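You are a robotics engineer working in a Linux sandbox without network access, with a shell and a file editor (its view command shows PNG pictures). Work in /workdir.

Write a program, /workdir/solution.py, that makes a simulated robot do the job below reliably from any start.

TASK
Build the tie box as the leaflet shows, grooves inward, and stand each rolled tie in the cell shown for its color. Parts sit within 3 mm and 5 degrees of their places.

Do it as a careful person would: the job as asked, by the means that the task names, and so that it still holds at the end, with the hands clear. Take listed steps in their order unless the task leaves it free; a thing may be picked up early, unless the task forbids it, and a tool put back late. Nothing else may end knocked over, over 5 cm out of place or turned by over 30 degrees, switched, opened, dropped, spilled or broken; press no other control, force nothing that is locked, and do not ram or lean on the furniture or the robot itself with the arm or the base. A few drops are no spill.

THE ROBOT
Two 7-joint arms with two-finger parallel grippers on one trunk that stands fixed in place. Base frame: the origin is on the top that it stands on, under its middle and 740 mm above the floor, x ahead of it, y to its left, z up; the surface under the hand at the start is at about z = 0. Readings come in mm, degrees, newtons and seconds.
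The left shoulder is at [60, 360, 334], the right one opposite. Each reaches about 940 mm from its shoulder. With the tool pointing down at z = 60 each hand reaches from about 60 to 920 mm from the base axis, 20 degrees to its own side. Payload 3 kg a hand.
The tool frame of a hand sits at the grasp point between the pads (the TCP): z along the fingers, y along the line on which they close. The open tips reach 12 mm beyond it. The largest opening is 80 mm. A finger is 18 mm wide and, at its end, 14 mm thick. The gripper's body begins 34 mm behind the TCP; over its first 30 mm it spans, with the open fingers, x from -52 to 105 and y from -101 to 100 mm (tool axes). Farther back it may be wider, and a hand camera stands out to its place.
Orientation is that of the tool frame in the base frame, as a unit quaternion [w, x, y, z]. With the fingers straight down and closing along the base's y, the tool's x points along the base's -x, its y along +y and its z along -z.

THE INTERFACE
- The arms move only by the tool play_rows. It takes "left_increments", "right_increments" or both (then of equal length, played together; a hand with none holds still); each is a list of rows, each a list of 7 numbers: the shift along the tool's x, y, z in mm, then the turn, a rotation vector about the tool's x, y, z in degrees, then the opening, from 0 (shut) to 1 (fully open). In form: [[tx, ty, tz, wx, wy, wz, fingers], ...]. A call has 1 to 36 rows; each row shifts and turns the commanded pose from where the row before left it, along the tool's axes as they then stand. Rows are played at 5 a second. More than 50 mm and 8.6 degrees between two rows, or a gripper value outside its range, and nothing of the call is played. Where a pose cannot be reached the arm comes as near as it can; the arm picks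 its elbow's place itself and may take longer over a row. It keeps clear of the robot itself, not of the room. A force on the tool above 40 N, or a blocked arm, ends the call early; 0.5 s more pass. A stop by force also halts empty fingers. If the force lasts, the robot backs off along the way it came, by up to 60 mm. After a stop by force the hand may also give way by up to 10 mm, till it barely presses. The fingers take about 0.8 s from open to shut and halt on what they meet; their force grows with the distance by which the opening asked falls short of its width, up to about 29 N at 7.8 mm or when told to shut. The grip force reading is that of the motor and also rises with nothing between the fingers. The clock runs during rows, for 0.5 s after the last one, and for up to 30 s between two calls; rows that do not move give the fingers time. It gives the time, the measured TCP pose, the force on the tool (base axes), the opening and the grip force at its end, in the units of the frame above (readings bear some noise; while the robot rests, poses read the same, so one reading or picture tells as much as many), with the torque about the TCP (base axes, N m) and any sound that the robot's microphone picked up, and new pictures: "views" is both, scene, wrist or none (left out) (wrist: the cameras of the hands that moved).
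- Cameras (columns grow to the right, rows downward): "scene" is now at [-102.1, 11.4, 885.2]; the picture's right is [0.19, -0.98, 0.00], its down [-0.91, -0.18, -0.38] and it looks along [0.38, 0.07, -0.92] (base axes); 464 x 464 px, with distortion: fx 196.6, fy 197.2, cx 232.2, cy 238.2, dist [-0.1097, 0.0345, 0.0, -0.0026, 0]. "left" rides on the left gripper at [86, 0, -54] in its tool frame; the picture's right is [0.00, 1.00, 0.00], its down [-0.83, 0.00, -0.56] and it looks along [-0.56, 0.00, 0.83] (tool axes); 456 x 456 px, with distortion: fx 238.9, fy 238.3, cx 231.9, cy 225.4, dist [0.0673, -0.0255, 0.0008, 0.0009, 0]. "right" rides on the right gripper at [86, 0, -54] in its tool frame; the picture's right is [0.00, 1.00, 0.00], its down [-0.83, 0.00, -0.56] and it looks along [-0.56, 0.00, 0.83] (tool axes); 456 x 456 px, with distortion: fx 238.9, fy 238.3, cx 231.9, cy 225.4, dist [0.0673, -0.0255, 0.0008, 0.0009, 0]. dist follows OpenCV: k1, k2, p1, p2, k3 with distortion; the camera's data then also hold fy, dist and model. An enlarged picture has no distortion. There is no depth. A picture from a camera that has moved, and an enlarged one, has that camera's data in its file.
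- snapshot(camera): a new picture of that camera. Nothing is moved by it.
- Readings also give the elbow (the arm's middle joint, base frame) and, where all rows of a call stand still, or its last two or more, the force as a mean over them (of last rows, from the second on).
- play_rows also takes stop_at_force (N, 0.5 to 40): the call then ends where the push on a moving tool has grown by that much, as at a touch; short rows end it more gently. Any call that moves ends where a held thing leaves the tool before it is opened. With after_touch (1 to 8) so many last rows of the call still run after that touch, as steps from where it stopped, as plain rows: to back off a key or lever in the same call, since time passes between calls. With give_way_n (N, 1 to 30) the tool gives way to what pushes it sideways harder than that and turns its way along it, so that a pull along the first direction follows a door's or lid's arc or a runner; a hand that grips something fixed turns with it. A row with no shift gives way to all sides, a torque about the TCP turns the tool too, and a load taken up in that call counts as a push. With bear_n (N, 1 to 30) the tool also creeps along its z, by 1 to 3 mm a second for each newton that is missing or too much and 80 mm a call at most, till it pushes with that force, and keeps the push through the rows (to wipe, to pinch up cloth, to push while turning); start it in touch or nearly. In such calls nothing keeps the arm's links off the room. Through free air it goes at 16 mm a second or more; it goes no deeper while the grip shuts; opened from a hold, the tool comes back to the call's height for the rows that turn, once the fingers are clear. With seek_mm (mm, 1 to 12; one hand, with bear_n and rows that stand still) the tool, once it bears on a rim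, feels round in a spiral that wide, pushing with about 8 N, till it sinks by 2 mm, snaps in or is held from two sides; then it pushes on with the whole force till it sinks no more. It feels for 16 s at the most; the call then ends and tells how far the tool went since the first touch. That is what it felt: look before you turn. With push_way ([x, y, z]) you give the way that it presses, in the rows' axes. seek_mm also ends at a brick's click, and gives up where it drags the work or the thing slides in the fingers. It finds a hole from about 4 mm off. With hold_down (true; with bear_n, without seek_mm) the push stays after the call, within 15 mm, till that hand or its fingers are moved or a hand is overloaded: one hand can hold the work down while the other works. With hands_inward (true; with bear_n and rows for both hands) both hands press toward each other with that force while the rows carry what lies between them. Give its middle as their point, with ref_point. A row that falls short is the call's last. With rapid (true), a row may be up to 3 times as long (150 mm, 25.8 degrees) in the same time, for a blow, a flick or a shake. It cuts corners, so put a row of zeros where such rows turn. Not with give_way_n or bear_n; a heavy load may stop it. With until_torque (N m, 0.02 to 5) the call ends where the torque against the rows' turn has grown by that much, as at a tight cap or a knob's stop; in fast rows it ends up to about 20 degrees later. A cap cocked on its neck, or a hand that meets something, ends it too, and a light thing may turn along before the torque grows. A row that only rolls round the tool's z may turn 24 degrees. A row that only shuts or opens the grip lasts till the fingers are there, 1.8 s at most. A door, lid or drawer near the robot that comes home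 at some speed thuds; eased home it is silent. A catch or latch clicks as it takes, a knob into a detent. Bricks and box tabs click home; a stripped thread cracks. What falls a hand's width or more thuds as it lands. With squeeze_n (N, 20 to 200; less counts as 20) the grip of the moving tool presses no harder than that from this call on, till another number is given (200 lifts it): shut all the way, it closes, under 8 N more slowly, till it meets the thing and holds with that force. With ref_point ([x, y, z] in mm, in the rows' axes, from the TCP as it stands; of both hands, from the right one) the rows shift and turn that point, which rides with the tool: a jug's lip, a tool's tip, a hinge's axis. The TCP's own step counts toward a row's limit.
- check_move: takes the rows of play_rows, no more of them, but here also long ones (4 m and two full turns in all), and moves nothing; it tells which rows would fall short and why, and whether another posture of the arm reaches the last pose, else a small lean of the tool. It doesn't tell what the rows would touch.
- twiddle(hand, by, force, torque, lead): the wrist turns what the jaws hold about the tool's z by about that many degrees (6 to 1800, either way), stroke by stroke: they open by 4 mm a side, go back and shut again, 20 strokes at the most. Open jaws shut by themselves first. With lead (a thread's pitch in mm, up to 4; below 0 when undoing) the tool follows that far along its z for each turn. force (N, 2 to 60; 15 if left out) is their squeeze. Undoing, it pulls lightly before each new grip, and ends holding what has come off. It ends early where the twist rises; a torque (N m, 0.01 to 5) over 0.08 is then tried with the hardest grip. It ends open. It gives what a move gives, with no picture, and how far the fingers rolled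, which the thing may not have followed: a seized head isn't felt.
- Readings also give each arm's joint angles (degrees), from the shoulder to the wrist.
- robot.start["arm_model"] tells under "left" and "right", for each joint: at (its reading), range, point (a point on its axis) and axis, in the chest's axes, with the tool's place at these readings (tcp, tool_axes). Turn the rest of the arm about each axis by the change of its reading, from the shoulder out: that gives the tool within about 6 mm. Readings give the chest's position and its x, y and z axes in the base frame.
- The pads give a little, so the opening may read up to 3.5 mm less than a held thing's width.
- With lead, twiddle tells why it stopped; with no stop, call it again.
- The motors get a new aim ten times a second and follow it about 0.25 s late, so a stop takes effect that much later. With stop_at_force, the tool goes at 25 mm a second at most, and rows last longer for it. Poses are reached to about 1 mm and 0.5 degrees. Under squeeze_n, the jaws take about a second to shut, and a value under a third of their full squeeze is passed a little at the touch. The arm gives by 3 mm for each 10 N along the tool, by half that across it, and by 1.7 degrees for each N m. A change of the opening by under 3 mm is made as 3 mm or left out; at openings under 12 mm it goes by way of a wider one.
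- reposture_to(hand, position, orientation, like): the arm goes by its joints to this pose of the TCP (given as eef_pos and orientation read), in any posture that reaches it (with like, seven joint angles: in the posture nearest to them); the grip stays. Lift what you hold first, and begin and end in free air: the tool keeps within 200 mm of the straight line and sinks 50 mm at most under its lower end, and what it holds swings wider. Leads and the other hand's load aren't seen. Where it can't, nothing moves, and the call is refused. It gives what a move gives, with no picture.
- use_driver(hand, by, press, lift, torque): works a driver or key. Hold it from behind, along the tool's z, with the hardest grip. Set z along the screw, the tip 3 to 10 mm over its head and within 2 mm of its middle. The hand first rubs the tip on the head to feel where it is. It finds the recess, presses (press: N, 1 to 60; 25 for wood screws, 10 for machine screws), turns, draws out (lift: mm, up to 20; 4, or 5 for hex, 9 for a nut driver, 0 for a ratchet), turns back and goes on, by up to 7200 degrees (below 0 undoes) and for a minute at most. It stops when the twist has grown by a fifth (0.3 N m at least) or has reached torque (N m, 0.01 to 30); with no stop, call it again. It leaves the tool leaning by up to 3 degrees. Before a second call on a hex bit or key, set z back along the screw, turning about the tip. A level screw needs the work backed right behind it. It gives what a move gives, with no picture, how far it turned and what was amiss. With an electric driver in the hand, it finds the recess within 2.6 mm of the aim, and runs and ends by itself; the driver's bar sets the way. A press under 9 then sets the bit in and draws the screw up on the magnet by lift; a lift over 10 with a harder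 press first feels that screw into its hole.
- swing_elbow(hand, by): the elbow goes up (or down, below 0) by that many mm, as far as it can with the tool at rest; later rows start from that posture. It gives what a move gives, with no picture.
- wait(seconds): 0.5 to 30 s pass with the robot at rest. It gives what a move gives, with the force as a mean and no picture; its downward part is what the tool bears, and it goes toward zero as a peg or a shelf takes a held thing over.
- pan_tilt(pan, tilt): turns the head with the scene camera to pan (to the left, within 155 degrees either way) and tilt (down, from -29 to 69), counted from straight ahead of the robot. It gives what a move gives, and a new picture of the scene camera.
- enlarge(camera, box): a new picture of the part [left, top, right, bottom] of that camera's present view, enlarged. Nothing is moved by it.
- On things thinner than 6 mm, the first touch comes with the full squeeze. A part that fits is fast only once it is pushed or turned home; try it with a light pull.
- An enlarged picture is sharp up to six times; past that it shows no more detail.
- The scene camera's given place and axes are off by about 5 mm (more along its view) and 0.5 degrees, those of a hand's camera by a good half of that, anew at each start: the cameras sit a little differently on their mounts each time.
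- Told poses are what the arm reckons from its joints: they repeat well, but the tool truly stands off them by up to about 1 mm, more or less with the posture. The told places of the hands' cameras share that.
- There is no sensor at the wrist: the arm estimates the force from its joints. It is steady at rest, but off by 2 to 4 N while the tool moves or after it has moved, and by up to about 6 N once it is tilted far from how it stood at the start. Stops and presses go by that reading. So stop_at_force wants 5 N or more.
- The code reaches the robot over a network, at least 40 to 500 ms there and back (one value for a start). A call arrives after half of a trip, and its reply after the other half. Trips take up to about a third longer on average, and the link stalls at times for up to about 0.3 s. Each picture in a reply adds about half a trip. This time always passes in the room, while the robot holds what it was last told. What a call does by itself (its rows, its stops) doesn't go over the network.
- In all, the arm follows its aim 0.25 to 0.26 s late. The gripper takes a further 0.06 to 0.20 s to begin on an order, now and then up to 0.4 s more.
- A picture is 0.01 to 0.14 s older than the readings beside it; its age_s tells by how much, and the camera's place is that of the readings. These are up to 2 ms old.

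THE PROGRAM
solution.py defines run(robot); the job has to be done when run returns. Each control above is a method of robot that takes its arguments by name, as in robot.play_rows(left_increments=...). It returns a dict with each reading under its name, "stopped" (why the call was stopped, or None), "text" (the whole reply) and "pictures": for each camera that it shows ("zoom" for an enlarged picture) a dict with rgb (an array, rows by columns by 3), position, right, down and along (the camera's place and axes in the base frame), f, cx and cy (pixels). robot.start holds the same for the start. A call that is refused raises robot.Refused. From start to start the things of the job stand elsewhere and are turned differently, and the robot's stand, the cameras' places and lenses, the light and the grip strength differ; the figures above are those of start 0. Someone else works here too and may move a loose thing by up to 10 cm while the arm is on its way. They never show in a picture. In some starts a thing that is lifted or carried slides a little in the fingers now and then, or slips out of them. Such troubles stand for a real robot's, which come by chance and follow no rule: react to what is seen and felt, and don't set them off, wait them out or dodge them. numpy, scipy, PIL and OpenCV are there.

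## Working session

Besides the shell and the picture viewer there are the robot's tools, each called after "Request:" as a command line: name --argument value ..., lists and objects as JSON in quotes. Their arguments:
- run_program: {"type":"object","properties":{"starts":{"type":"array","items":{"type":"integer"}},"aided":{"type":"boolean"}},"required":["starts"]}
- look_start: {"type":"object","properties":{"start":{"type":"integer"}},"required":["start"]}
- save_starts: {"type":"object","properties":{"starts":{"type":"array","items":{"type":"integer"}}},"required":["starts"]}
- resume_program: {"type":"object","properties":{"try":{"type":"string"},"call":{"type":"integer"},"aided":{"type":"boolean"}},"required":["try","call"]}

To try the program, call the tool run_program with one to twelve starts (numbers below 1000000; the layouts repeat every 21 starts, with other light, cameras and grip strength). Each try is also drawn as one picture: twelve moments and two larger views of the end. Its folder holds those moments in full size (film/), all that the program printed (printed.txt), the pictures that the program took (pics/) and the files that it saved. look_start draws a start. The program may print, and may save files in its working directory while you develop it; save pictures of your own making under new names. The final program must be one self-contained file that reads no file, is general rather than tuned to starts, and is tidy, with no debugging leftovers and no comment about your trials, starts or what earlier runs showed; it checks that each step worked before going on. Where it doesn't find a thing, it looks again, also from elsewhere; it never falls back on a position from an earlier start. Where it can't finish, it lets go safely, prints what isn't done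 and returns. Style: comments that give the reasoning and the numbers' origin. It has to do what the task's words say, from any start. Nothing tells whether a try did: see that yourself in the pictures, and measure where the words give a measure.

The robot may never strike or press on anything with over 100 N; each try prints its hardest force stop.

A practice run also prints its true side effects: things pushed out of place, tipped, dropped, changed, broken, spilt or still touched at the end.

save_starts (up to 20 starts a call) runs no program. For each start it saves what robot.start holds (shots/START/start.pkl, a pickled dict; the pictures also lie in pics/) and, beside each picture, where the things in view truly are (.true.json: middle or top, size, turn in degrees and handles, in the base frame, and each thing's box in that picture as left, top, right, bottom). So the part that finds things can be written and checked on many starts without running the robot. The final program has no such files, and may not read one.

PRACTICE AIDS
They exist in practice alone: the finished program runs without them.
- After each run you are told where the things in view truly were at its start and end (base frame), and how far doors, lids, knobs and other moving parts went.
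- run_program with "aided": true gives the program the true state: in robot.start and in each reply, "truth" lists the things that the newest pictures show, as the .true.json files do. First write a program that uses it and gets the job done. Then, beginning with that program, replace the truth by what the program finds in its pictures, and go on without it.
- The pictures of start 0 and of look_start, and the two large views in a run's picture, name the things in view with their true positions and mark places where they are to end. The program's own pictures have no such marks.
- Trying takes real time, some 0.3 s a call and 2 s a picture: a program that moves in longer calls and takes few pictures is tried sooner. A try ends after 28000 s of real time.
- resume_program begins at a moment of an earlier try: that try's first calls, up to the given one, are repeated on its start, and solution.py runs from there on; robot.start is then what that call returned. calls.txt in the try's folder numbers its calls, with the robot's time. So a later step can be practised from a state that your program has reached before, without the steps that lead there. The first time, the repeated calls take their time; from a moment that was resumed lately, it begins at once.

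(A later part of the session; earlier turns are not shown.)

```bash
cd /workdir && sed -n 1,290p src/h_build.py
```

```text
# ---------------------------------------------------------------------------------------------- building

def rim_of(shape):
    """How far above its place a part's foot meets what it goes into: peg, posts or walls."""
    return 14 if shape is POST else 60 if shape.half[1] == 4.5 else 50


def ends_of(shape):
    return lattice((-shape.half[0], shape.half[0]), [0], [0])


# Offsets to try where a part meets a rim: it has 0.5 mm of play to each side.
SIDEWAYS = 0, 0, .5, -.5, 0, .9, -.9, .3, -.3, 1.3, -1.3, .6, -.6, 1.8, -1.8
AROUND = [(0, 0), *circle(.6, 4), *circle(1, 8), *circle(.5, 8)[1::2]]
WORTH_ADJUSTING = .65    # of the task's tolerance; the rest is about what the measuring may be off by


class Builder(Lookout):
    def seated(self):
        return [thing for thing in self.things if thing.seat is not None]

    def put_base(self, pose):
        self.base.pose = pose
        for thing in self.seated():
            thing.pose = pose @ thing.seat

    def find_box(self, hand, picture, reach=0):
        """Measures the base with all that is built on it as one piece; tells whether that worked."""
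        parts = [self.base] + [thing for thing in self.seated() if not thing.shape.round]
        shape, solids, pose = together(parts, self.base.pose), self.hiders(*parts), self.base.pose
        if reach:
            pose = search(picture, shape, level(pose), (reach, reach, 0, 0, 0, reach / 3), solids)[1]
        # Height and tilt are left as free as the arm's told pose is unsure.
        pose, share, length = fit([picture], shape, pose, (3, 3, .4, .08, .08, .3), solids, level(pose))
        log('  box %.2f %d' % (share, length), difference(self.base.pose, pose), 'z %.2f tilt %.2f' % (pose[2, 3], tilt_of(pose)))  #D
        if share > .5:
            self.put_base(pose)
        return share > .5

    def find_load(self, hand, picture, reach=0):
        """Measures how the held part lies between the pads; tells whether that worked.

        It turns there under a light touch but hardly slides, and seen from above the two look much alike.
        So a slide, of up to `reach` mm, is believed only where it explains the picture clearly better.
        """
        thing = hand.held
        thing.pose, solids = hand.pose @ hand.gripped, self.hiders(thing)
        shape, start = together([thing], hand.pose), hand.pose @ hand.in_hand @ inv(hand.gripped)
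        pose, share, length = fit([picture], shape, start, (.15, .3, .15, .1, 3, .1), solids, hand.pose)
        slid = False
        if reach:
            for guess in start, *(search(picture, shape, start, (r, 0, r, 0, r, 0), solids)[1] for r in (reach / 2, reach)):
                prior = hand.pose @ motion(difference(hand.pose, guess) * (1, 0, 1, 0, 1, 0))
                other = fit([picture], shape, guess, (3, .3, 3, .1, 3, .1), solids, prior)
                if other[2] > (1 if slid else 1.1) * length:
                    (pose, share, length), slid = other, True
        log('  load %.2f %d' % (share, length), difference(hand.pose, pose), 'SLID' * slid)  #D
        if share > .5:
            hand.in_hand = inv(hand.pose) @ pose @ hand.gripped
            if slid:
                hand.gripped = self.between_pads(hand.in_hand)
        return share > .5

    @staticmethod
    def between_pads(T):
        """The nearest pose to T, in the tool frame, in which a part lies flat and midway between the pads."""
        across = T[:3, :3] @ T[1, :3].round()
        return frame(T[:3, 3] * (1, 0, 1), Rotation.from_rotvec(np.cross(across, (0, 1, 0))).as_matrix() @ T[:3, :3])

    def find_seat(self, thing, picture):
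        """Measures how a part sits in the box; tells whether that worked."""
        solids = self.hiders(thing)
        if thing.shape.round:
            pose, score = find_roll(picture, thing.pose, 10, solids)
            found = score > .4
        else:
            # Height and lean hardly show from above, so they are held at those of a part that is home.
            pose, score, length = fit([picture], thing.shape, thing.pose, (1, 1, .05, .1, .05, 2), solids,
                                      self.base.pose @ level(thing.seat, FLOOR))
            found = score > .6 and length > 100
        if found:
            thing.pose, thing.seat = pose, inv(self.base.pose) @ pose
        log('  seat', thing.name, '%.2f' % score, found, difference(thing.place, thing.seat))  #D
        return found

    def inspect(self):
        """Measures each part of the box from above, and from other sides those that are not seen well."""
        unseen = self.seated()
        for rank in range(4):
            hand = self.go_and_see(apply(self.base.pose, ring(PEGS, (FLOOR, 72))), 270, [self.base] + self.seated(), rank)
            picture = self.shoot(hand, apply(self.base.pose, ring(rectangle(140, 105), (0, 72))))
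            if self.find_box(hand, picture, 6) or self.find_box(hand, picture, 20):
                unseen = [thing for thing in self.seated() if not self.find_seat(thing, picture) and thing in unseen]
                self.put_base(level(self.base.pose))
                if not unseen:
                    return
            else:
                self.search_box()
        raise Trouble('cannot see in the box: ' + ', '.join(thing.name for thing in unseen))

    def search_box(self):
        """Finds the box again after it has been moved."""
        parts = [self.base] + self.seated()
        evidence = Evidence(self.overview())
        turns = np.arange(-40, 41, 4) + yaw_of(self.base.pose)
        near = norm(GRID - self.base.pose[:2, 3]) < 130
        self.put_base(evidence.best(together(parts, self.base.pose), near, turns=list(turns))[1])

    def fitted(self, shape, place):
        """Where a part fits best, given how the parts that it goes into really stand."""
        if shape is POST:    # outward within its play, which leaves the walls more room
            return place @ frame((-.25, -.25, 0))
        if shape.round:
            return place
        ends = apply(place, ends_of(shape) + (0, 0, 50))
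        for end in ends:
            holder = min(self.seated(), key=lambda thing: thing.shape.hull[0].moved(thing.place).distance(end))
            end[:] = apply(holder.seat @ inv(holder.place), end)
        return upright(*ends.mean(0)[:2], FLOOR, np.degrees(np.arctan2(*(ends[1] - ends[0])[1::-1])))

    def take(self, thing, move):
        """Picks a part up as planned; False if things turn out to stand so that the plan no longer holds."""
        hand, shape = move.hand, thing.shape
        hand.grip(shape.thickness + open_by(shape))
        self.travel(hand, move.pick[0])
        picture = self.shoot(hand)
        self.take_stock(hand, [picture])
        if thing not in self.things:
            return False
        if thing in self.racked():
            self.find_rack(picture, 4, 1)
        if not self.locate(self.shoot(hand, thing.corners(25)), thing, 5, turn=1 if shape.long else 4):
            if not shape.long:
                self.things.remove(thing)
            raise Trouble(f'the {thing.name} is not where it was')
        source = min(same_poses(shape, thing.pose), key=lambda pose: norm(difference(move.source, pose)[3:]))
        grasp, off = source @ move.grip, difference(move.source, source)
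        above = frame((move.pick[1] - move.source @ move.grip)[:3, 3]) @ grasp
        way = np.array([grasp + share * (above - grasp) for share in (0, .2, .4, .7, 1)])
        if norm(off[:3]) > 15 or norm(off[3:]) > 8 or self.space(hand, hand.width, [thing]).hand_gap(way).min() < -1:
            return False
        self.close_on(hand, above, grasp, shape.thickness)
        self.things.remove(thing)
        hand.held = thing
        hand.in_hand = hand.gripped = self.between_pads(inv(hand.pose) @ source)
        hand.move(above)
        return True

    @staticmethod
    def close_on(hand, above, grasp, thickness):
        """Comes down from `above` and grips something of that thickness."""
        opening = hand.opening
        hand.move(above)
        hand.trim(.5)
        if hand.move(grasp, stop_at_force=8):
            hand.grip(0)
            log('gripped', hand.width, difference(grasp, hand.pose), hand.force)  #D
            if abs(hand.width - thickness + 1) < 3:
                return
            hand.grip(opening)
        hand.move(above)
        raise Trouble('the fingers did not get hold')

    def let_go(self, hand, pose, lift):
        """Leaves the held part at that pose and withdraws by the shift `lift`."""
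        thing, hand.held = hand.held, None
        thing.pose = pose
        self.things.append(thing)
        hand.grip(thing.shape.thickness + LET_GO)
        hand.move(frame(lift) @ hand.aim)

    def watch(self, hand, reach=0):
        """Measures the held part and the box in one picture, so that errors of the arm and camera cancel."""
        if hand.width < hand.held.shape.thickness - 4:
            raise Trouble(f'the {hand.held.name} has slipped out')
        picture = self.shoot(hand)
        # A tie has no sharp outline, and with 7 mm of room to each side its pose at the grip is good enough.
        if not (hand.held.shape.round or self.find_load(hand, picture, reach) or self.find_load(hand, picture, 12)):
            raise Trouble(f'lost sight of the {hand.held.name}')
        if not (self.find_box(hand, picture, reach) or self.find_box(hand, picture, 12)):
            raise Trouble('lost sight of the box')

    def offset(self, hand, seat, point):
        """How far a point of the held part is from where it would be at `seat`, in the part's axes."""
        return apply(inv(self.base.pose @ seat) @ hand.pose @ hand.in_hand, point) - point

    def carry(self, hand, *seats, **options):
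        """Moves the held part through these poses in the base's frame."""
        return hand.move(*[self.base.pose @ seat @ inv(hand.in_hand) for seat in seats], **options)

    def hover(self, hand, path, point, tolerances):
        """Brings a point of the held part just above the rim; path(h) is the part's pose with that point h above it.

        The joints stick and slip, which scatters each approach by about 0.3 mm.  So it is repeated till one is good,
        always from above, since the joints then do not jump as they go on downward.
        """
        for _ in range(12):
            self.carry(hand, *map(path, (9, 6, 4, 2.5)))
            if (np.abs(self.offset(hand, path(2.5), point)) < tolerances).all():
                self.watch(hand)
                if (np.abs(self.offset(hand, path(2.5), point)) < tolerances).all():
                    return
            log('  hover', self.offset(hand, path(2.5), point))  #D
            hand.trim(.5)

    def enter(self, hand, path, point, tolerances, nudges):
        """Pecks till a point of the held part has gone past the rim; path(h) is its pose with that point h above it."""
        for nudge in nudges:
            def nudged(height):
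                return path(height) @ frame((*nudge, 0))

            self.hover(hand, nudged, point, tolerances)
            before = self.offset(hand, path(0), point)
            self.carry(hand, nudged(-4.5), stop_at_force=8)
            self.watch(hand)
            after = self.offset(hand, path(0), point)
            log('PECK', hand.held.name, np.array(point), nudge, before, after, 'IN' if after[2] < -2.3 else 'BLOCKED', hand.force)  #D
            if after[2] < -2.3:
                return
            self.carry(hand, nudged(6))
            self.watch(hand, 4)
        raise Trouble(f'the {hand.held.name} does not go in')

    def enter_board(self, hand, rim):
        """Sets a board into its grooves one end at a time, since each has only 0.5 mm of play to either side.

        The far end, which the camera cannot see, goes in first and short of its groove's bottom.  It is then pushed
        against that bottom, whose post or wall yields a little, and that leaves the near end room to swing down.
        """
        half = hand.held.shape.half
        way = -np.sign(hand.in_hand[0, 0])
        far = way * np.array([half[0], 0, 0])

        def sloping(along, far_height, near_height):
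            slope = way * np.degrees(np.arcsin((near_height - far_height) / 2 / half[0]))
            return rim @ frame(far + (way * along, 0, far_height), rot(1, slope)) @ frame(-far)

        nudges = [(0, side) for side in SIDEWAYS]
        self.enter(hand, lambda height: sloping(-half[1] / 2.8, height, height + 11), far, (.7, .25, 1), nudges)
        self.enter(hand, lambda height: sloping(.8, -5.5, height), -far, (.5, .25, 1), nudges)

    def lower(self, hand, seat):
        """Pushes the held part home.  Where it catches, it is lifted a little and set aside by a part of its play."""
        below_pads = apply(inv(hand.in_hand), (0, 0, 0)) * (1, 0, 0)
        for nudge in AROUND:
            height = self.offset(hand, seat, below_pads)[2]
            slowly = [z for z in (5, 3.5, 2, .5, -1, -2) if z < height]    # for a soft landing
            self.carry(hand, *[raised(seat @ frame((*nudge, 0)), z) for z in (height + 2 * any(nudge), *slowly)], stop_at_force=8)
            height = self.offset(hand, seat, below_pads)[2]
            log('LOWER', nudge, '%.1f' % height, hand.force, bool(hand.stopped))  #D
            self.watch(hand)
            log('  ends', self.offset(hand, seat, ends_of(hand.held.shape)).ravel())  #D
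            if self.offset(hand, seat, below_pads)[2] < (10 if hand.held.shape.round else 1.8):
                return
        raise Trouble(f'the {hand.held.name} does not go home')

    def insert(self, hand, move, place):
        thing, shape = hand.held, hand.held.shape
        self.travel(hand, move.place[0])
        self.watch(hand, 6)
        place = min(same_poses(shape, place), key=lambda pose: norm(difference(move.target, self.base.pose @ pose)[3:]))
        seat = self.fitted(shape, place)
        rim = raised(seat, rim_of(shape))
        if thing.name in BOARDS:
            self.enter_board(hand, rim)
        elif shape is POST:    # the peg's tip is tapered
            self.enter(hand, lambda height: raised(rim, height), np.zeros(3), (.6, .6, 1), 2 * np.array(AROUND))
        else:
            self.hover(hand, lambda height: raised(rim, height + 2), np.zeros(3), (.8, .8, 2))
        self.lower(hand, seat)
        thing.place, thing.seat = place, seat
        self.let_go(hand, self.base.pose @ seat, (move.place[1] - move.target @ move.grip)[:3, 3])
        self.review(hand, thing)

    def review(self, hand, thing):
        """Measures the part that the hand has just left."""
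        picture = self.shoot(hand)
        if self.find_box(hand, picture, 2):
            self.find_seat(thing, picture)
            self.put_base(level(self.base.pose))

    @staticmethod
    def fault(thing):
        """How badly a part sits, as a share of the 3 mm and 5 degrees that the task allows."""
        off = difference(thing.place, thing.seat)
        return max(norm(off[:3]) / 3, norm(off[3:]) / 5)

    def adjust(self, thing):
```

```bash
cd /workdir && sed -n 290,500p src/h_build.py; cat dev/log.py dev/main.py build.sh; cat tmp/ed.py
```

```text
    def adjust(self, thing):
        """Takes hold of a part that sits badly in the box and sets it right."""
        shape, goal = thing.shape, self.base.pose @ thing.place
        # The jaws close square to the part's place, which turns a twisted post back; there they stay over the walls.
        square = frame(thing.pose[:3, 3] + (0, 0, 13 * (shape is POST)), goal[:3, :3])
        grasps = [(cost, same @ grip) for cost, grip in grips(shape) for same in same_poses(shape, square)]
        width = shape.thickness + LET_GO + 2 * (shape is POST)
        hand, grasp, (posture, above) = self.approach(grasps, width, [thing], 72)
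        log('===== adjust', thing.name, hand and hand.name, difference(thing.place, thing.seat))  #D
        if hand is None:
            return
        hand.grip(width)
        self.travel(hand, posture)
        before = thing.pose
        self.review(hand, thing)
        if self.fault(thing) < WORTH_ADJUSTING:    # as seen from close by
            return
        grasp, above = (frame((thing.pose - before)[:3, 3]) @ pose for pose in (grasp, above))
        self.close_on(hand, above, grasp, shape.thickness)
        shift = (self.base.pose @ thing.place - thing.pose)[:3, 3]
        if shape.round:
            hand.move(raised(grasp, 3), frame(shift + (0, 0, 3)) @ grasp)
        hand.move(frame(shift - (0, 0, 1.5)) @ grasp, step=1.5, stop_at_force=10)
        hand.grip(width)
        hand.move(frame(shift) @ above)
        thing.seat = thing.place
        self.put_base(self.base.pose)
        self.review(hand, thing)


class Job(Builder):
    """Works through the leaflet's steps, makes room where a hand has none, and tries again after a mishap."""

    def set_down(self, hand, goal=None):
        """Stands the held part on the table, if `goal` is given so that it can be carried there well."""
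        thing, shape = hand.held, hand.held.shape
        space, options = self.space(hand, shape.thickness + LET_GO), []
        for spot, yaw in itertools.product(self.free_spots(shape, 4), range(0, 360, 30)):
            pose = upright(*spot, 0, yaw)
            cost, posture, above = space.way_down(pose @ inv(hand.in_hand), 60)
            if posture is not None:
                options.append((cost, pose, posture, above))
        if not options:
            raise Trouble(f'no room to put the {thing.name} down')
        options.sort(key=lambda option: option[0])
        if goal is not None:
            options = sorted(options[:24:2], key=lambda o: o[0] + self.plan(Thing(thing.name, shape, o[1]), [goal])[0].cost)
        _, pose, posture, above = options[0]
        log('===== set down', thing.name, hand.name, pose[:2, 3], yaw_of(pose))  #D
        self.travel(hand, posture)
        if not shape.round:
            self.find_load(hand, self.shoot(hand), 6)
        grasp = pose @ inv(hand.in_hand)
        hand.move(raised(grasp, 12))
        hand.move(raised(grasp, -2), step=2, stop_at_force=8)
        self.let_go(hand, level(hand.pose @ hand.in_hand), (above - grasp)[:3, 3])
        self.locate(self.shoot(hand, thing.corners(25)), thing, 6)

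    def set_aside(self, thing, goal=None):
        """Moves a part to a free spot; False if no hand can take it."""
        move = self.plan(thing, [thing.pose])[0]
        if move.hand and self.take(thing, move):
            self.set_down(move.hand, goal)
        return bool(move.hand)

    def make_way(self, part, goal):
        """Clears what keeps the hands from carrying the part to the goal, or else puts it where another grip is possible."""
        others = sorted((thing for thing in self.loose() if thing is not part),
                        key=lambda thing: min(norm((thing.pose - pose)[:3, 3]) for pose in (part.pose, goal)))[:5]
        for count in range(1, len(others) + 1):
            if self.plan(part, [goal], others[:count])[0].hand:
                if any(self.set_aside(thing) for thing in others[:count][::-1]):
                    return
        if not self.set_aside(part, goal):
            raise Trouble(f'cannot reach the {part.name}')

    def slide_base(self):
        """Draws the base away from the arms' feet if a peg stands so near one that the hands have no room there.

        It is pulled by a peg and nearly along the diagonal through that peg, so that it trails without turning.
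        """
        def crowding(pose):    # about the cost of planning a post onto the worst peg
            feet = np.array([hand.arm.shoulder[:2] for hand in self.hands] + [(0, 0)])
            return max(200 - norm(apply(pose, ring(PEGS, [0]))[:, None, :2] - feet).min(), 0) ** 2 / 50

        def in_the_way(shift, things):
            swept = [self.base.solids[0].moved(frame(share * shift)) for share in (.5, 1)]
            points = apply(self.base.pose, lattice(np.linspace(-127, 127, 27), np.linspace(-91, 91, 19), [10]))
            gaps = [min(solid.distance(points + share * shift).min() for solid in thing.solids for share in (.5, 1)) for thing in things]
            return swept, [thing for thing, gap in zip(things, gaps) if gap < 9]

        fixed = [thing for thing in self.things if thing is not self.base and thing not in self.loose()]
        best = crowding(self.base.pose) - 10, None, None
        for peg, angle, distance in itertools.product(ring(PEGS, [0]), (0, -12, 12, -24, 24), (30, 42, 60, 80, 100)):
            shift = distance * rot(2, angle) @ self.base.pose[:3, :3] @ peg / norm(peg)
            cost = crowding(frame(shift) @ self.base.pose) + .2 * distance + .2 * abs(angle) + 30 * (distance > 45)
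            if cost < best[0] and not in_the_way(shift, fixed)[1]:
                cost += 15 * len(in_the_way(shift, self.loose())[1])
                best = min(best, (cost, peg, shift), key=lambda option: option[0])
        _, peg, shift = best
        if peg is None:
            return
        log('===== slide', crowding(self.base.pose), peg, shift, crowding(frame(shift) @ self.base.pose))  #D
        self.kept_free = in_the_way(shift, [])[0]
        for thing in in_the_way(shift, self.loose())[1]:
            self.set_aside(thing)
        if in_the_way(shift, self.loose())[1]:
            raise Trouble('the base has no room to slide')
        at_peg = frame(peg + (0, 0, FLOOR + 15))
        grasps = [(lean, self.base.pose @ at_peg @ frame((0, 0, lean / 8), rot(2, yaw) @ FINGERS_DOWN @ rot(1, lean)))
                  for lean in (0, 15, 30) for yaw in range(0, 360, 90)]
        grasps = [(cost, grasp) for cost, grasp in grasps
                  if self.space(self.hands[0], 20, [self.base]).hand_gap(frame(shift) @ grasp) > 3]
        hand, grasp, (posture, above) = self.approach(grasps, 20, [self.base])
        if hand is None:
            return
        hand.grip(20)
        self.travel(hand, posture)
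        before = self.base.pose
        if not self.find_box(hand, self.shoot(hand), 6):
            raise Trouble('lost sight of the base')
        grasp, above = (level(self.base.pose) @ inv(before) @ pose for pose in (grasp, above))
        self.close_on(hand, above, grasp, 8)
        hand.move(frame(shift) @ grasp, stop_at_force=18)
        self.put_base(level(hand.pose @ inv(grasp) @ self.base.pose))
        hand.grip(20)
        hand.move(frame((above - grasp)[:3, 3]) @ hand.aim)
        self.inspect()

    def fill(self, name, places):
        """Puts parts of that name into the places."""
        for _ in range(6 * len(places)):
            free = [place for place in places
                    if not any(norm((thing.place - place)[:3, 3]) < 1 and thing.name == name for thing in self.seated())]
            if not free:
                return
            self.search_table()
            parts = [thing for thing in self.named(name) if thing.seat is None]
            moves = [self.plan(thing, [self.base.pose @ place for place in free]) for thing in parts]
            costs = np.minimum([[move.cost for move in row] for row in moves], 1e4)
            i, j = min(zip(*linear_sum_assignment(costs)), key=lambda pair: costs[pair])
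            move, self.goal = moves[i][j], self.base.pose @ free[j]
            if move.hand is None:
                self.make_way(parts[i], self.goal)
                continue
            log('=====', name, move.hand.name, round(move.cost), 'lean %.0f' % np.degrees(np.arcsin(move.grip[2, 0])), move.grip[:3, 3], free[j][:2, 3])  #D
            if self.take(parts[i], move):
                self.insert(move.hand, move, free[j])
                if name in BOARDS or name == 'corner post' and len(free) == 1:
                    self.inspect()
        raise Trouble(f'cannot bring the {name} to its place')

    def tidy(self):
        """Checks every part of the box and sets right those that have used up over half of their tolerance."""
        for last in False, False, False, True:
            self.inspect()
            faulty = [thing for thing in self.seated() if self.fault(thing) > (1 if last else WORTH_ADJUSTING)]
            if not faulty:
                return
            if last:
                raise Trouble('not seated: ' + ', '.join(thing.name for thing in faulty))
            for thing in faulty:
                self.adjust(thing)

    def recover(self):
        """Brings the hands up and clear, puts down what they hold and looks at the box anew."""
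        for hand in self.hands:
            hand.settle()
            if hand.held and hand.width < hand.held.shape.thickness - 4:
                log('DROPPED', hand.held.name, hand.pose[:3, 3])  #D
                hand.held = None
            if not hand.held:
                hand.grip(max(hand.opening, hand.width + LET_GO))
            hand.aim, lift = hand.pose, (165 if hand.held else 125) - hand.pose[2, 3]
            if lift > 0:
                try:
                    hand.move(raised(hand.pose, lift), stop_at_force=15)
                except Trouble:    # no room straight up: back along the fingers
                    hand.move(hand.pose @ frame((0, 0, -min(lift, 60))), stop_at_force=15)
            if hand.held:
                self.set_down(hand, self.goal)
        if self.base:
            self.inspect()

    def persist(self, step, *arguments):
        """Does a step, up to five times if it keeps going wrong."""
        for attempt in range(5):
            try:
                if attempt:
                    self.recover()
                return step(*arguments)
            except Trouble as trouble:
                log('TROUBLE', traceback.format_exc(-2))  #D
                print(f'{trouble}; trying again' if attempt < 4 else trouble)
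        raise Trouble('a step keeps failing')

    def build(self):
        self.goal = None
        self.survey()
        colours = self.read_leaflet()
        self.persist(self.slide_base)
        for name, places in STEPS:
            self.persist(self.fill, name, places)
        self.persist(self.tidy)
        for colour, cell in zip(colours, CELLS):
            self.persist(self.fill, colour + ' tie', [cell])
        self.persist(self.tidy)
        self.park()


import pickle, time, traceback
np.set_printoptions(precision=2, suppress=True, linewidth=220)
LOG = open('log.txt', 'w')
def log(*a):
    print(*a, file=LOG, flush=True)
class Spy:
    def __init__(self, robot):
        self._r, self.start, self.Refused, self.n, self.pic = robot, robot.start, robot.Refused, 0, 0
    def __getattr__(self, name):
        f = getattr(self._r, name)
        def call(**k):
            self.n += 1
            try:
                r = f(**k)
            except self._r.Refused as e:
                log(f'#{self.n} {name} REFUSED', str(e)[:200], np.array(k.get('like', 0))); raise
            if name == 'reposture_to':
                q = np.array(r[k['hand'] + '_joint angles'])
                log(f'#{self.n} t{r["t"]:.0f} rep {k["hand"][0]}', np.array(k['position']).round(), q.round(), 'OFF %.1f' % np.abs(q - k['like']).max() if np.abs(q - k['like']).max() > 2 else '', r['stopped'] or '')
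            elif name == 'play_rows':
                h = 'left' if 'left_increments' in k else 'right'; rows = np.array(k[h + '_increments'])
                log(f'#{self.n} t{r["t"]:.0f} rows {h[0]} {len(rows)}', np.array(r[h + '_eef_pos']), 'F', np.array(r[h + '_wrist_force']), 'w', r[h + '_width'], 
                    *[l[:160] for l in r['text'].split('\n') if not re.match(r'[\w ,]+: [\[\d-]', l) and l.strip() and 'as was asked' not in l][:3], 'STOP' * bool(r['stopped']))
            elif name == 'wait':
                pass
            elif name == 'enlarge':
                log(f'#{self.n} pic', k['camera'], k['box'])
            return r
        return call

_shoot=Lookout.shoot
STATES=open('states.pkl','wb')
def _sh(self,hand=None,points=None):
    p=_shoot(self,hand,points)
    pickle.dump(dict(call=self.robot.n,hand=hand and hand.name,pose=p.pose,told=p.told,spheres=p.spheres,screens=[(s.pose,s.half,s.radius,m) for s,m in p.screens],
        things=[(t.name,t.pose,t.place,t.seat) for t in self.things],hands=[(h.pose,h.q,h.width,h.held and h.held.name,h.in_hand) for h in self.hands],gripped=[h.gripped for h in self.hands]),STATES); STATES.flush()
    return p
Lookout.shoot=_sh
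_cal=calibrate
def calibrate(camera,pictures,base,*a):
    r,v=_cal(camera,pictures,base,*a); n=len(v)*6
    log('CAL',camera.name,v[0],'base',base.pose[:3,3],round(yaw_of(base.pose),2),'px',np.median(np.abs(r.fun[:-n])).round(3),len(r.fun),'own',np.abs(v[2:]).max(0))


def run(robot):
    robot=Spy(robot)
    j=Job(robot)
    try:
        j.build()
    except Exception as e:
        log(traceback.format_exc()); print('FAILED',repr(e))
#!/bin/sh
# usage: build.sh [tail files...]  (default: all of src)
cd /workdir && cat src/*.py "$@" > solution.py
cat src/*.py > dev/lib.py
def sub(f,a,b,n=1):
    f='/workdir/src/'+{'a':'a_head','b':'b_arm','c':'c_hand','d':'d_things','e':'e_vision','f':'f_plan','g':'g_look','h':'h_build'}.get(f,f)+'.py'
    s=open(f).read(); assert s.count(a)>=1,(f,a); assert n!=1 or s.count(a)==1,('many',f,a); open(f,'w').write(s.replace(a,b))
```

```bash
cd /workdir && cat dev/replay.py; cat tmp/v.py; ls runs | tail -15; ls dev tmp | head -150
```

```text
import sys,glob,pickle,builtins; sys.path.insert(0,'/workdir/dev')
builtins.log=print
from util import *; from truth import *; from draw import *
SH={'corner post':POST,'base':BASE,'rack':RACK,'leaflet':LEAFLET,'spray can':CAN,**BOARDS,**{c+' tie':s for c,s in TIES.items()}}
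class R: pass
class Run:
    def __init__(s,run):
        s.dir=f'/workdir/runs/{run}'; s.st={}; f=open(s.dir+'/states.pkl','rb')
        fs=sorted(glob.glob(s.dir+'/pics/*zoom.png'),key=lambda f:int(f.split('/')[-1].split('_')[0]))
        for fn in fs:
            try: d=pickle.load(f)
            except EOFError: break
            d['file']=fn; s.st[d['call']]=d
        s.start=start(0)
    def at(s,call):
        d=s.st[call]; r=R(); r.start=s.start; j=Job(r); p=Picture(load(d['file'])); p.pose=d['pose']; p.told=d['told']; p.spheres=d['spheres']
        p.screens=[(Solid(a,b,c),m) for a,b,c,m in d['screens']]
        for n,T,place,seat in d['things']:
            t=Thing(n,SH[n],T); t.place,t.seat=place,seat; j.things.append(t)
            if n in('base','rack','leaflet'): setattr(j,n,t)
        hand=None
        for h,(T,q,w,held,ih) in zip(j.hands,d['hands']):
            h.pose,h.q,h.width,h.in_hand=T,q,w,ih
            if held: h.held=Thing(held,SH[held],T@ih)
            if h.name==d['hand']: hand=h
        for h,g in zip(j.hands,d.get('gripped',[])): h.gripped=g
        return j,hand,p
def show(j,h,p,scale=2):
    ts=[j.base]+j.seated()
    if h and h.held: h.held.pose=h.pose@h.in_hand; ts.append(h.held)
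    return draw(p,ts,scale)
import sys; sys.path.insert(0,'dev')
from replay import *
r=Run(sys.argv[1]); cols=int(sys.argv[2]); sc=float(sys.argv[3])
grid([show(*r.at(int(c)),scale=sc) for c in sys.argv[4:]],cols)
019_start4
019_start7
019_start9
020_start21
020_start22
020_start24
020_start26
020_start27
020_start29
020_start31
020_start32
020_start33
020_start34
020_start35
020_start36
dev:
draw.py
exp1.py
exp2.py
exp3.py
exp4.py
explib.py
kin0.py
layouts.pkl
lib.py
log.py
main.py
replay.py
truth.py
util.py

tmp:
a.png
a.py
b.png
body.py
body2.py
body3.py
body4.py
cal.py
col.py
det.py
dot.py
e1.py
e2.py
e3.py
e4.py
ed.py
f1.txt
f2.txt
f_005_right.png
f_006_zoom.png
f_008_right.png
f_009_zoom.png
f_012_zoom.png
f_013_left.png
f_017_right.png
f_018_right.png
fa.txt
fb.txt
feas.py
feas2.py
flip.py
gaps.py
k.py
lay.py
leaf.py
list.py
load.py
lowstat.py
lowstat2.py
m.png
m.py
m0.png
m1.png
mast2.py
mont.py
mos.py
o1
o2
o_000_scene.png
o_005_right.png
o_017_right.png
pics.py
probe.py
r1.png
r2.png
r3.png
r3_12.png
r3_32.png
r4.png
r5.png
r6.png
res.py
res2.py
res3.py
routes.py
routes2.py
slide.py
src_019
src_020
t.py
t26.py
v.py
```

```bash
cd /workdir && for s in 22 35 27 32; do echo "=== $s"; grep -nE "=====|TROUBLE|DROPPED|Trouble|FAILED|left the tool|SLID" runs/020_start$s/log.txt | cut -c1-200 | tail -22; done
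```

```text
=== 22
65:===== slide 53.8374071024478 [-108.5   73.     0. ] [35.39 22.62 -0.01] 2.2170703580286597
84:===== corner post left 0 lean 0 [ 0.  0. 51.] [108.5  73. ]
131:===== corner post right 1 lean 0 [ 0.  0. 51.] [108.5 -73. ]
178:===== corner post right 18 lean 0 [ 0.  0. 51.] [-108.5  -73. ]
218:===== corner post left 29 lean 0 [ 0.  0. 51.] [-108.5   73. ]
269:===== long wall left 82 lean 10 [30.    0.   42.04] [ 0. 73.]
339:===== long wall left 83 lean 30 [-2.  0. 44.] [  0. -73.]
355:  load 0.82 652 [ 2.8  -0.14 -5.03  0.02 -3.34 -0.05] SLID
499:TROUBLE Traceback (most recent call last):
504:    raise Trouble(f'the {hand.held.name} does not go home')
505:<run_path>.Trouble: the long wall does not go home
508:===== set down long wall left [540. 500.] -59.99999999999999
530:===== long wall left 78 lean 0 [-16.   0.  41.] [  0. -73.]
611:===== short wall left 105 lean 0 [19.5  0.  41. ] [108.5   0. ]
678:===== short wall left 134 lean 10 [22.5   0.   42.04] [-108.5    0. ]
691:#416 t540 rows l 4 [281.2 438.6 113.9] F [-0.7 -1.2 -2.6] w 0.0 left joints allow a turn about the tool's z of: [130.0, -80.0] stopped in row 4 (left hand): the held thing left the tool; the comma
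692:TROUBLE Traceback (most recent call last):
697:    raise Trouble(f'the {self.name} arm was stopped: {self.stopped}')
698:<run_path>.Trouble: the left arm was stopped: stopped in row 4 (left hand): the held thing left the tool; the commanded pose is now the measured one
700:DROPPED short wall [281.2 438.6 113.9]
=== 35
74:===== slide 46.00638139777011 [108.5  73.    0. ] [ 22.27 -20.1    0.01] 6.792067517817883
89:===== corner post left 0 lean 0 [ 0.  0. 51.] [108.5  73. ]
131:===== corner post right 38 lean 10 [ 0.    0.   52.04] [-108.5  -73. ]
174:===== corner post left 70 lean 30 [ 0.  0. 54.] [108.5 -73. ]
215:===== corner post left 76 lean 30 [ 0.  0. 54.] [-108.5   73. ]
260:===== long wall left 56 lean 10 [16.    0.   42.04] [ 0. 73.]
352:===== long wall left 65 lean 30 [-16.   0.  44.] [  0. -73.]
428:===== short wall left 81 lean 10 [-5.5   0.   42.04] [108.5   0. ]
504:===== short wall left 131 lean 20 [ 8.5   0.   43.05] [-108.5    0. ]
593:===== long divider left 48 lean 30 [-20.5   0.   40. ] [0. 0.]
604:#381 t489 rows l 3 [255.  554.5 108.2] F [ 1.2  1.  -1.5] w 0.0 left joints allow a turn about the tool's z of: [190.0, -130.0] stopped in row 3 (left hand): the held thing left the tool; the comm
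605:TROUBLE Traceback (most recent call last):
610:    raise Trouble(f'the {self.name} arm was stopped: {self.stopped}')
611:<run_path>.Trouble: the left arm was stopped: stopped in row 3 (left hand): the held thing left the tool; the commanded pose is now the measured one
613:DROPPED long divider [255.2 554.5 108.1]
=== 27
162:===== corner post right 6 lean 0 [ 0.  0. 51.] [-108.5   73. ]
203:===== corner post right 21 lean 0 [ 0.  0. 51.] [-108.5  -73. ]
220:#171 t287 rep r [242. 293. 124.] [ 50.  41.  28.  96. -24.  49. -95.]  stopped (right hand): the held thing left the tool; the commanded pose is now the measured one
221:TROUBLE Traceback (most recent call last):
226:    raise Trouble(f'the {self.name} arm was stopped: {self.stopped}')
227:<run_path>.Trouble: the right arm was stopped: stopped (right hand): the held thing left the tool; the commanded pose is now the measured one
229:#173 t289 rows l 2 [-87.  765.5 425.3] F [-1.3 -0.9 -1.6] w 31.2 left joints allow a turn about the tool's z of: [120.0, -120.0] stopped in row 1 (right hand): the held thing left the tool; the co
230:TROUBLE Traceback (most recent call last):
235:    raise Trouble(f'the {self.name} arm was stopped: {self.stopped}')
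236:<run_path>.Trouble: the left arm was stopped: stopped in row 1 (right hand): the held thing left the tool; the commanded pose is now the measured one
239:DROPPED corner post [240.7 293.5 122.9]
374:TROUBLE Traceback (most recent call last):
379:    raise Trouble('cannot find: ' + ', '.join(self.missing()))
380:<run_path>.Trouble: cannot find: corner post
508:TROUBLE Traceback (most recent call last):
513:    raise Trouble('cannot find: ' + ', '.join(self.missing()))
514:<run_path>.Trouble: cannot find: corner post
640:TROUBLE Traceback (most recent call last):
645:    raise Trouble('cannot find: ' + ', '.join(self.missing()))
646:<run_path>.Trouble: cannot find: corner post
656:    raise Trouble('a step keeps failing')
657:<run_path>.Trouble: a step keeps failing
=== 32
125:===== slide 60.191761557586716 [108.5 -73.    0. ] [ 31.89 -27.33  -0.01] 4.6189812396334995
140:===== corner post right 0 lean 0 [ 0.  0. 51.] [-108.5  -73. ]
185:===== corner post right 8 lean 0 [ 0.  0. 51.] [108.5  73. ]
199:#189 t271 rep r [169. 213. 181.] [ 58.  15.  21. 132.  -9.  28. -94.] OFF 5.4 stopped (right hand): the held thing left the tool; the commanded pose is now the measured one
200:TROUBLE Traceback (most recent call last):
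205:    raise Trouble(f'the {self.name} arm was stopped: {self.stopped}')
206:<run_path>.Trouble: the right arm was stopped: stopped (right hand): the held thing left the tool; the commanded pose is now the measured one
209:DROPPED corner post [158.6 184.9 158.9]
350:TROUBLE Traceback (most recent call last):
355:    raise Trouble('cannot find: ' + ', '.join(self.missing()))
356:<run_path>.Trouble: cannot find: corner post
494:TROUBLE Traceback (most recent call last):
499:    raise Trouble('cannot find: ' + ', '.join(self.missing()))
500:<run_path>.Trouble: cannot find: corner post
619:TROUBLE Traceback (most recent call last):
624:    raise Trouble(f'the {self.name} arm cannot go there: {refusal}') from None
625:<run_path>.Trouble: the left arm cannot go there: it found no way there; nothing moved
634:TROUBLE Traceback (most recent call last):
639:    raise Trouble(f'the {self.name} arm cannot go there: {refusal}') from None
640:<run_path>.Trouble: the left arm cannot go there: it found no way there; nothing moved
650:    raise Trouble('a step keeps failing')
651:<run_path>.Trouble: a step keeps failing
```

```bash
cd /workdir && cat tmp/lowstat.py; OMP_NUM_THREADS=1 python tmp/lowstat.py 020 | cut -c1-220 | head -90
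```

```text
import glob,re,sys
for f in sorted(glob.glob(f'runs/{sys.argv[1]}*/log.txt')):
    cur=None; out=[]
    for l in open(f):
        if l.startswith('====='):
            cur=[l[6:].split('[')[0].strip(),[],0]; out.append(cur)
        elif l.startswith('LOWER') and cur: cur[1].append(float(re.search(r'[\])] (-?[\d.]+) \[',l).group(1)))
        elif 'BLOCKED' in l and cur: cur[2]+=1
    for c in out:
        if len(c[1])>1 or c[2]>0: print(f.split('/')[1],c[0],'blocked',c[2],c[1][:9])
020_start21 long divider left 55 lean 30 blocked 1 [25.9, 25.0, 24.4, 24.0, 23.3, 22.7, 22.3, 22.0, 21.4]
020_start21 cross divider left 54 lean 30 blocked 0 [46.0, -0.2]
020_start21 cross divider right 53 lean 20 blocked 1 [1.5]
020_start22 long wall left 83 lean 30 blocked 0 [5.7, 6.2, 8.2, 10.2, 11.2, 11.4, 11.1, 11.4, 10.6]
020_start24 cross divider left 70 lean 30 blocked 0 [24.4, 0.2]
020_start31 cross divider left 51 lean 30 blocked 0 [44.6, 23.0, 22.6, 23.0, 22.8, 21.8, 22.6, 22.5, 22.3]
020_start31 cross divider right 18 lean 0 blocked 0 [21.7, 21.9, 22.1, 22.0, 21.9, 22.2, 22.0, 21.8, -0.8]
020_start31 cross divider left 36 lean 30 blocked 1 [24.2, 23.9, 23.7, 23.6, 23.3, 23.4, 1.1]
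020_start33 cross divider right 64 lean 30 blocked 0 [22.9, 22.6, 22.2, 21.2, 0.0]
020_start34 short wall right 89 lean 20 blocked 1 [0.2]
020_start34 cross divider right 46 lean 0 blocked 0 [16.1, 16.2, 15.6, 14.8, 15.1, 15.6, 14.7, 14.4, 14.3]
020_start34 cross divider right 22 lean 0 blocked 0 [22.7, -0.1]
020_start36 cross divider left 134 lean -10 blocked 0 [21.1, -0.2]
```

```bash
cd /workdir && sed -n 339,505p runs/020_start22/log.txt | grep -E "=====|PECK|LOWER|ends|load|SLID" | cut -c1-190 | head -70; grep -E "seat " runs/020_start22/log.txt | tail -24
```

```text
===== long wall left 83 lean 30 [-2.  0. 44.] [  0. -73.]
  load 0.82 652 [ 2.8  -0.14 -5.03  0.02 -3.34 -0.05] SLID
  load 0.85 684 [ 0.07 -0.12  0.04  0.01 -0.14 -0.02] 
  load 0.84 672 [ 0.07 -0.11  0.05  0.01 -0.18 -0.04] 
  load 0.82 648 [ 0.07 -0.13  0.05  0.02 -0.   -0.03] 
PECK long wall [102.   0.   0.] (0, 0) [-0.07  0.1   3.33] [ 0.03 -0.   -4.06] IN [-0.4  0.1 -0.8]
  load 0.82 652 [ 0.05 -0.11  0.03  0.02  0.15 -0.04] 
  load 0.74 584 [ 0.08 -0.11  0.07  0.01  0.03 -0.03] 
  load 0.78 620 [ 0.08 -0.14  0.05  0.01 -0.01 -0.03] 
PECK long wall [-102.   -0.   -0.] (0, 0) [-0.24 -0.05  1.8 ] [-0.47 -0.28 -4.58] IN [ 1.2 -0.5  0. ]
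LOWER (0, 0) 5.7 [-1.1  0.   1.3] True
  load 0.77 536 [-0.08 -0.07  0.01  0.07 -3.58 -0.11] 
  ends [ 3.34 -0.41 -2.    2.8   0.15 12.77]
LOWER [0.6 0. ] 6.2 [ 0.2 -1.3 -0.4] True
  load 0.85 584 [-0.09 -0.03  0.03  0.07 -6.51 -0.11] 
  ends [ 2.61 -0.33  1.3   2.35 -0.21 11.51]
LOWER [0.  0.6] 8.2 [ 0.7 -0.4 -1.5] True
  load 0.80 556 [-0.07 -0.01  0.04  0.09 -6.61 -0.14] 
  ends [ 2.5   0.57  4.15  2.36 -0.48 11.59]
LOWER [-0.6  0. ] 10.2 [-1.  -0.1  1.5] True
  load 0.77 536 [-0.09 -0.07  0.02  0.05 -6.16 -0.08] 
  ends [ 1.29  0.08  9.63  1.29  0.33 10.63]
LOWER [-0.  -0.6] 11.2 [-0.1 -0.3  1.7] True
  load 0.83 624 [-0.08  0.03  0.04  0.1  -6.49 -0.16] 
  ends [ 1.25 -0.55 11.3   1.24  0.77 11.14]
LOWER [1. 0.] 11.4 [-1.2 -1.8 -0.6] True
  load 0.75 560 [-0.08  0.01  0.03  0.1  -6.51 -0.15] 
  ends [ 1.31  0.3  11.64  1.31  0.72 11.22]
LOWER [0.71 0.71] 11.1 [-1.  -0.4  2.3] True
  load 0.70 528 [-0.1   0.13  0.01  0.12 -6.44 -0.18] 
  ends [ 2.15  0.17 11.13  2.15  0.17 11.19]
LOWER [0. 1.] 11.4 [ 0.5  0.5 -0.2] True
  load 0.76 572 [-0.08 -0.04  0.04  0.07 -6.52 -0.11] 
  ends [ 1.68  0.47 11.83  1.67  1.58 11.18]
LOWER [-0.71  0.71] 10.6 [-0.7 -0.1  0.9] True
  load 0.69 480 [-0.08 -0.03  0.03  0.07 -6.94 -0.11] 
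  ends [ 1.64  0.43  8.74  1.61  1.6  11.97]
LOWER [-1.  0.] 11.9 [ 0.4 -0.4  1.5] True
  load 0.73 552 [-0.09 -0.02  0.03  0.06 -6.16 -0.1 ] 
  ends [ 0.94 -0.36 13.97  0.9   1.48 10.38]
LOWER [-0.71 -0.71] 11.2 [-1.  -2.3 -1.1] True
  load 0.74 556 [-0.07 -0.07  0.04  0.06 -6.53 -0.1 ] 
  ends [ 1.05 -0.33 11.26  1.04  0.77 11.43]
LOWER [-0. -1.] 10.9 [-0.5 -1.8  0.3] True
  load 0.85 584 [-0.09  0.05  0.04  0.07 -6.74 -0.11] 
  ends [ 1.38 -0.62  9.79  1.37  0.29 11.61]
LOWER [ 0.71 -0.71] 11.5 [ 1.7 -1.2 -0.5] True
  load 0.82 612 [-0.08 -0.01  0.04  0.08 -6.58 -0.13] 
  ends [ 1.11 -0.49 11.8   1.11 -0.42 11.72]
LOWER [0.35 0.35] 11.6 [1.1 0.1 1.6] True
  load 0.74 552 [-0.07 -0.07  0.04  0.06 -6.69 -0.11] 
  ends [ 1.44 -0.4  11.45  1.43  0.65 11.26]
LOWER [-0.35  0.35] 11.9 [-0.5  0.7  0. ] True
  load 0.74 560 [-0.09 -0.01  0.03  0.04 -5.9  -0.06] 
  ends [ 0.83 -0.15 13.57  0.79  1.76 10.12]
LOWER [-0.35 -0.35] 9.9 [ 0.3 -0.2 -0.1] True
  load 0.78 536 [-0.09  0.13  0.03  0.12 -6.04 -0.18] 
  ends [ 0.88 -0.31  9.67  0.88  0.65 10.24]
LOWER [ 0.35 -0.35] 9.1 [-0.7 -0.4  1.7] True
  load 0.82 568 [-0.09  0.02  0.04  0.07 -6.13 -0.12] 
  ends [ 1.75 -0.01  8.24  1.74  0.11 10.69]
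  seat corner post 0.97 True [-0.05  0.02 -0.   -0.   -0.   -0.38]
  seat long wall 0.72 True [-0.4  -0.38  0.    0.    0.    0.18]
  seat long wall 0.98 True [ 0.22 -0.37 -0.    0.02 -0.   -0.07]
  seat corner post 0.96 True [-0.59 -0.83 -0.   -0.    0.    0.27]
  seat corner post 0.95 True [-0.04 -0.23 -0.    0.    0.    2.66]
  seat corner post 0.93 True [-0.46 -0.06 -0.    0.01  0.   -0.67]
  seat corner post 0.96 True [ 0.01  0.09 -0.    0.    0.   -0.19]
  seat long wall 0.79 True [-0.58 -0.41  0.    0.   -0.    0.14]
  seat long wall 0.99 True [ 0.11 -0.44 -0.    0.02 -0.    0.  ]
  seat short wall 0.97 True [ 0.91 -0.43  0.    0.01  0.   -0.18]
  seat corner post 0.91 True [-0.41 -0.69 -0.   -0.    0.    0.04]
  seat corner post 0.79 True [ 0.11 -0.25 -0.   -0.01 -0.    0.54]
  seat corner post 0.91 True [-0.69 -0.05  0.    0.   -0.   -0.88]
  seat corner post 0.95 True [-0.03  0.14 -0.    0.    0.   -0.13]
  seat long wall 0.80 True [-0.61 -0.49 -0.    0.   -0.    0.17]
  seat long wall 0.99 True [ 0.04 -0.49 -0.    0.01 -0.   -0.09]
  seat short wall 1.00 True [ 0.76 -0.55 -0.    0.01 -0.   -0.15]
  seat corner post 0.88 True [-0.56 -0.81 -0.    0.   -0.   -0.04]
  seat corner post 0.73 True [ 0.06 -0.24 -0.   -0.   -0.   -0.03]
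  seat corner post 0.92 True [-0.74 -0.02  0.    0.01  0.   -0.93]
  seat corner post 0.86 True [-0.02  0.15 -0.    0.    0.   -0.17]
  seat long wall 0.79 True [-0.53 -0.52  0.    0.   -0.    0.26]
  seat long wall 0.99 True [-0.11 -0.41 -0.    0.01 -0.   -0.07]
  seat short wall 1.00 True [ 0.77 -0.62 -0.    0.01  0.   -0.14]
```

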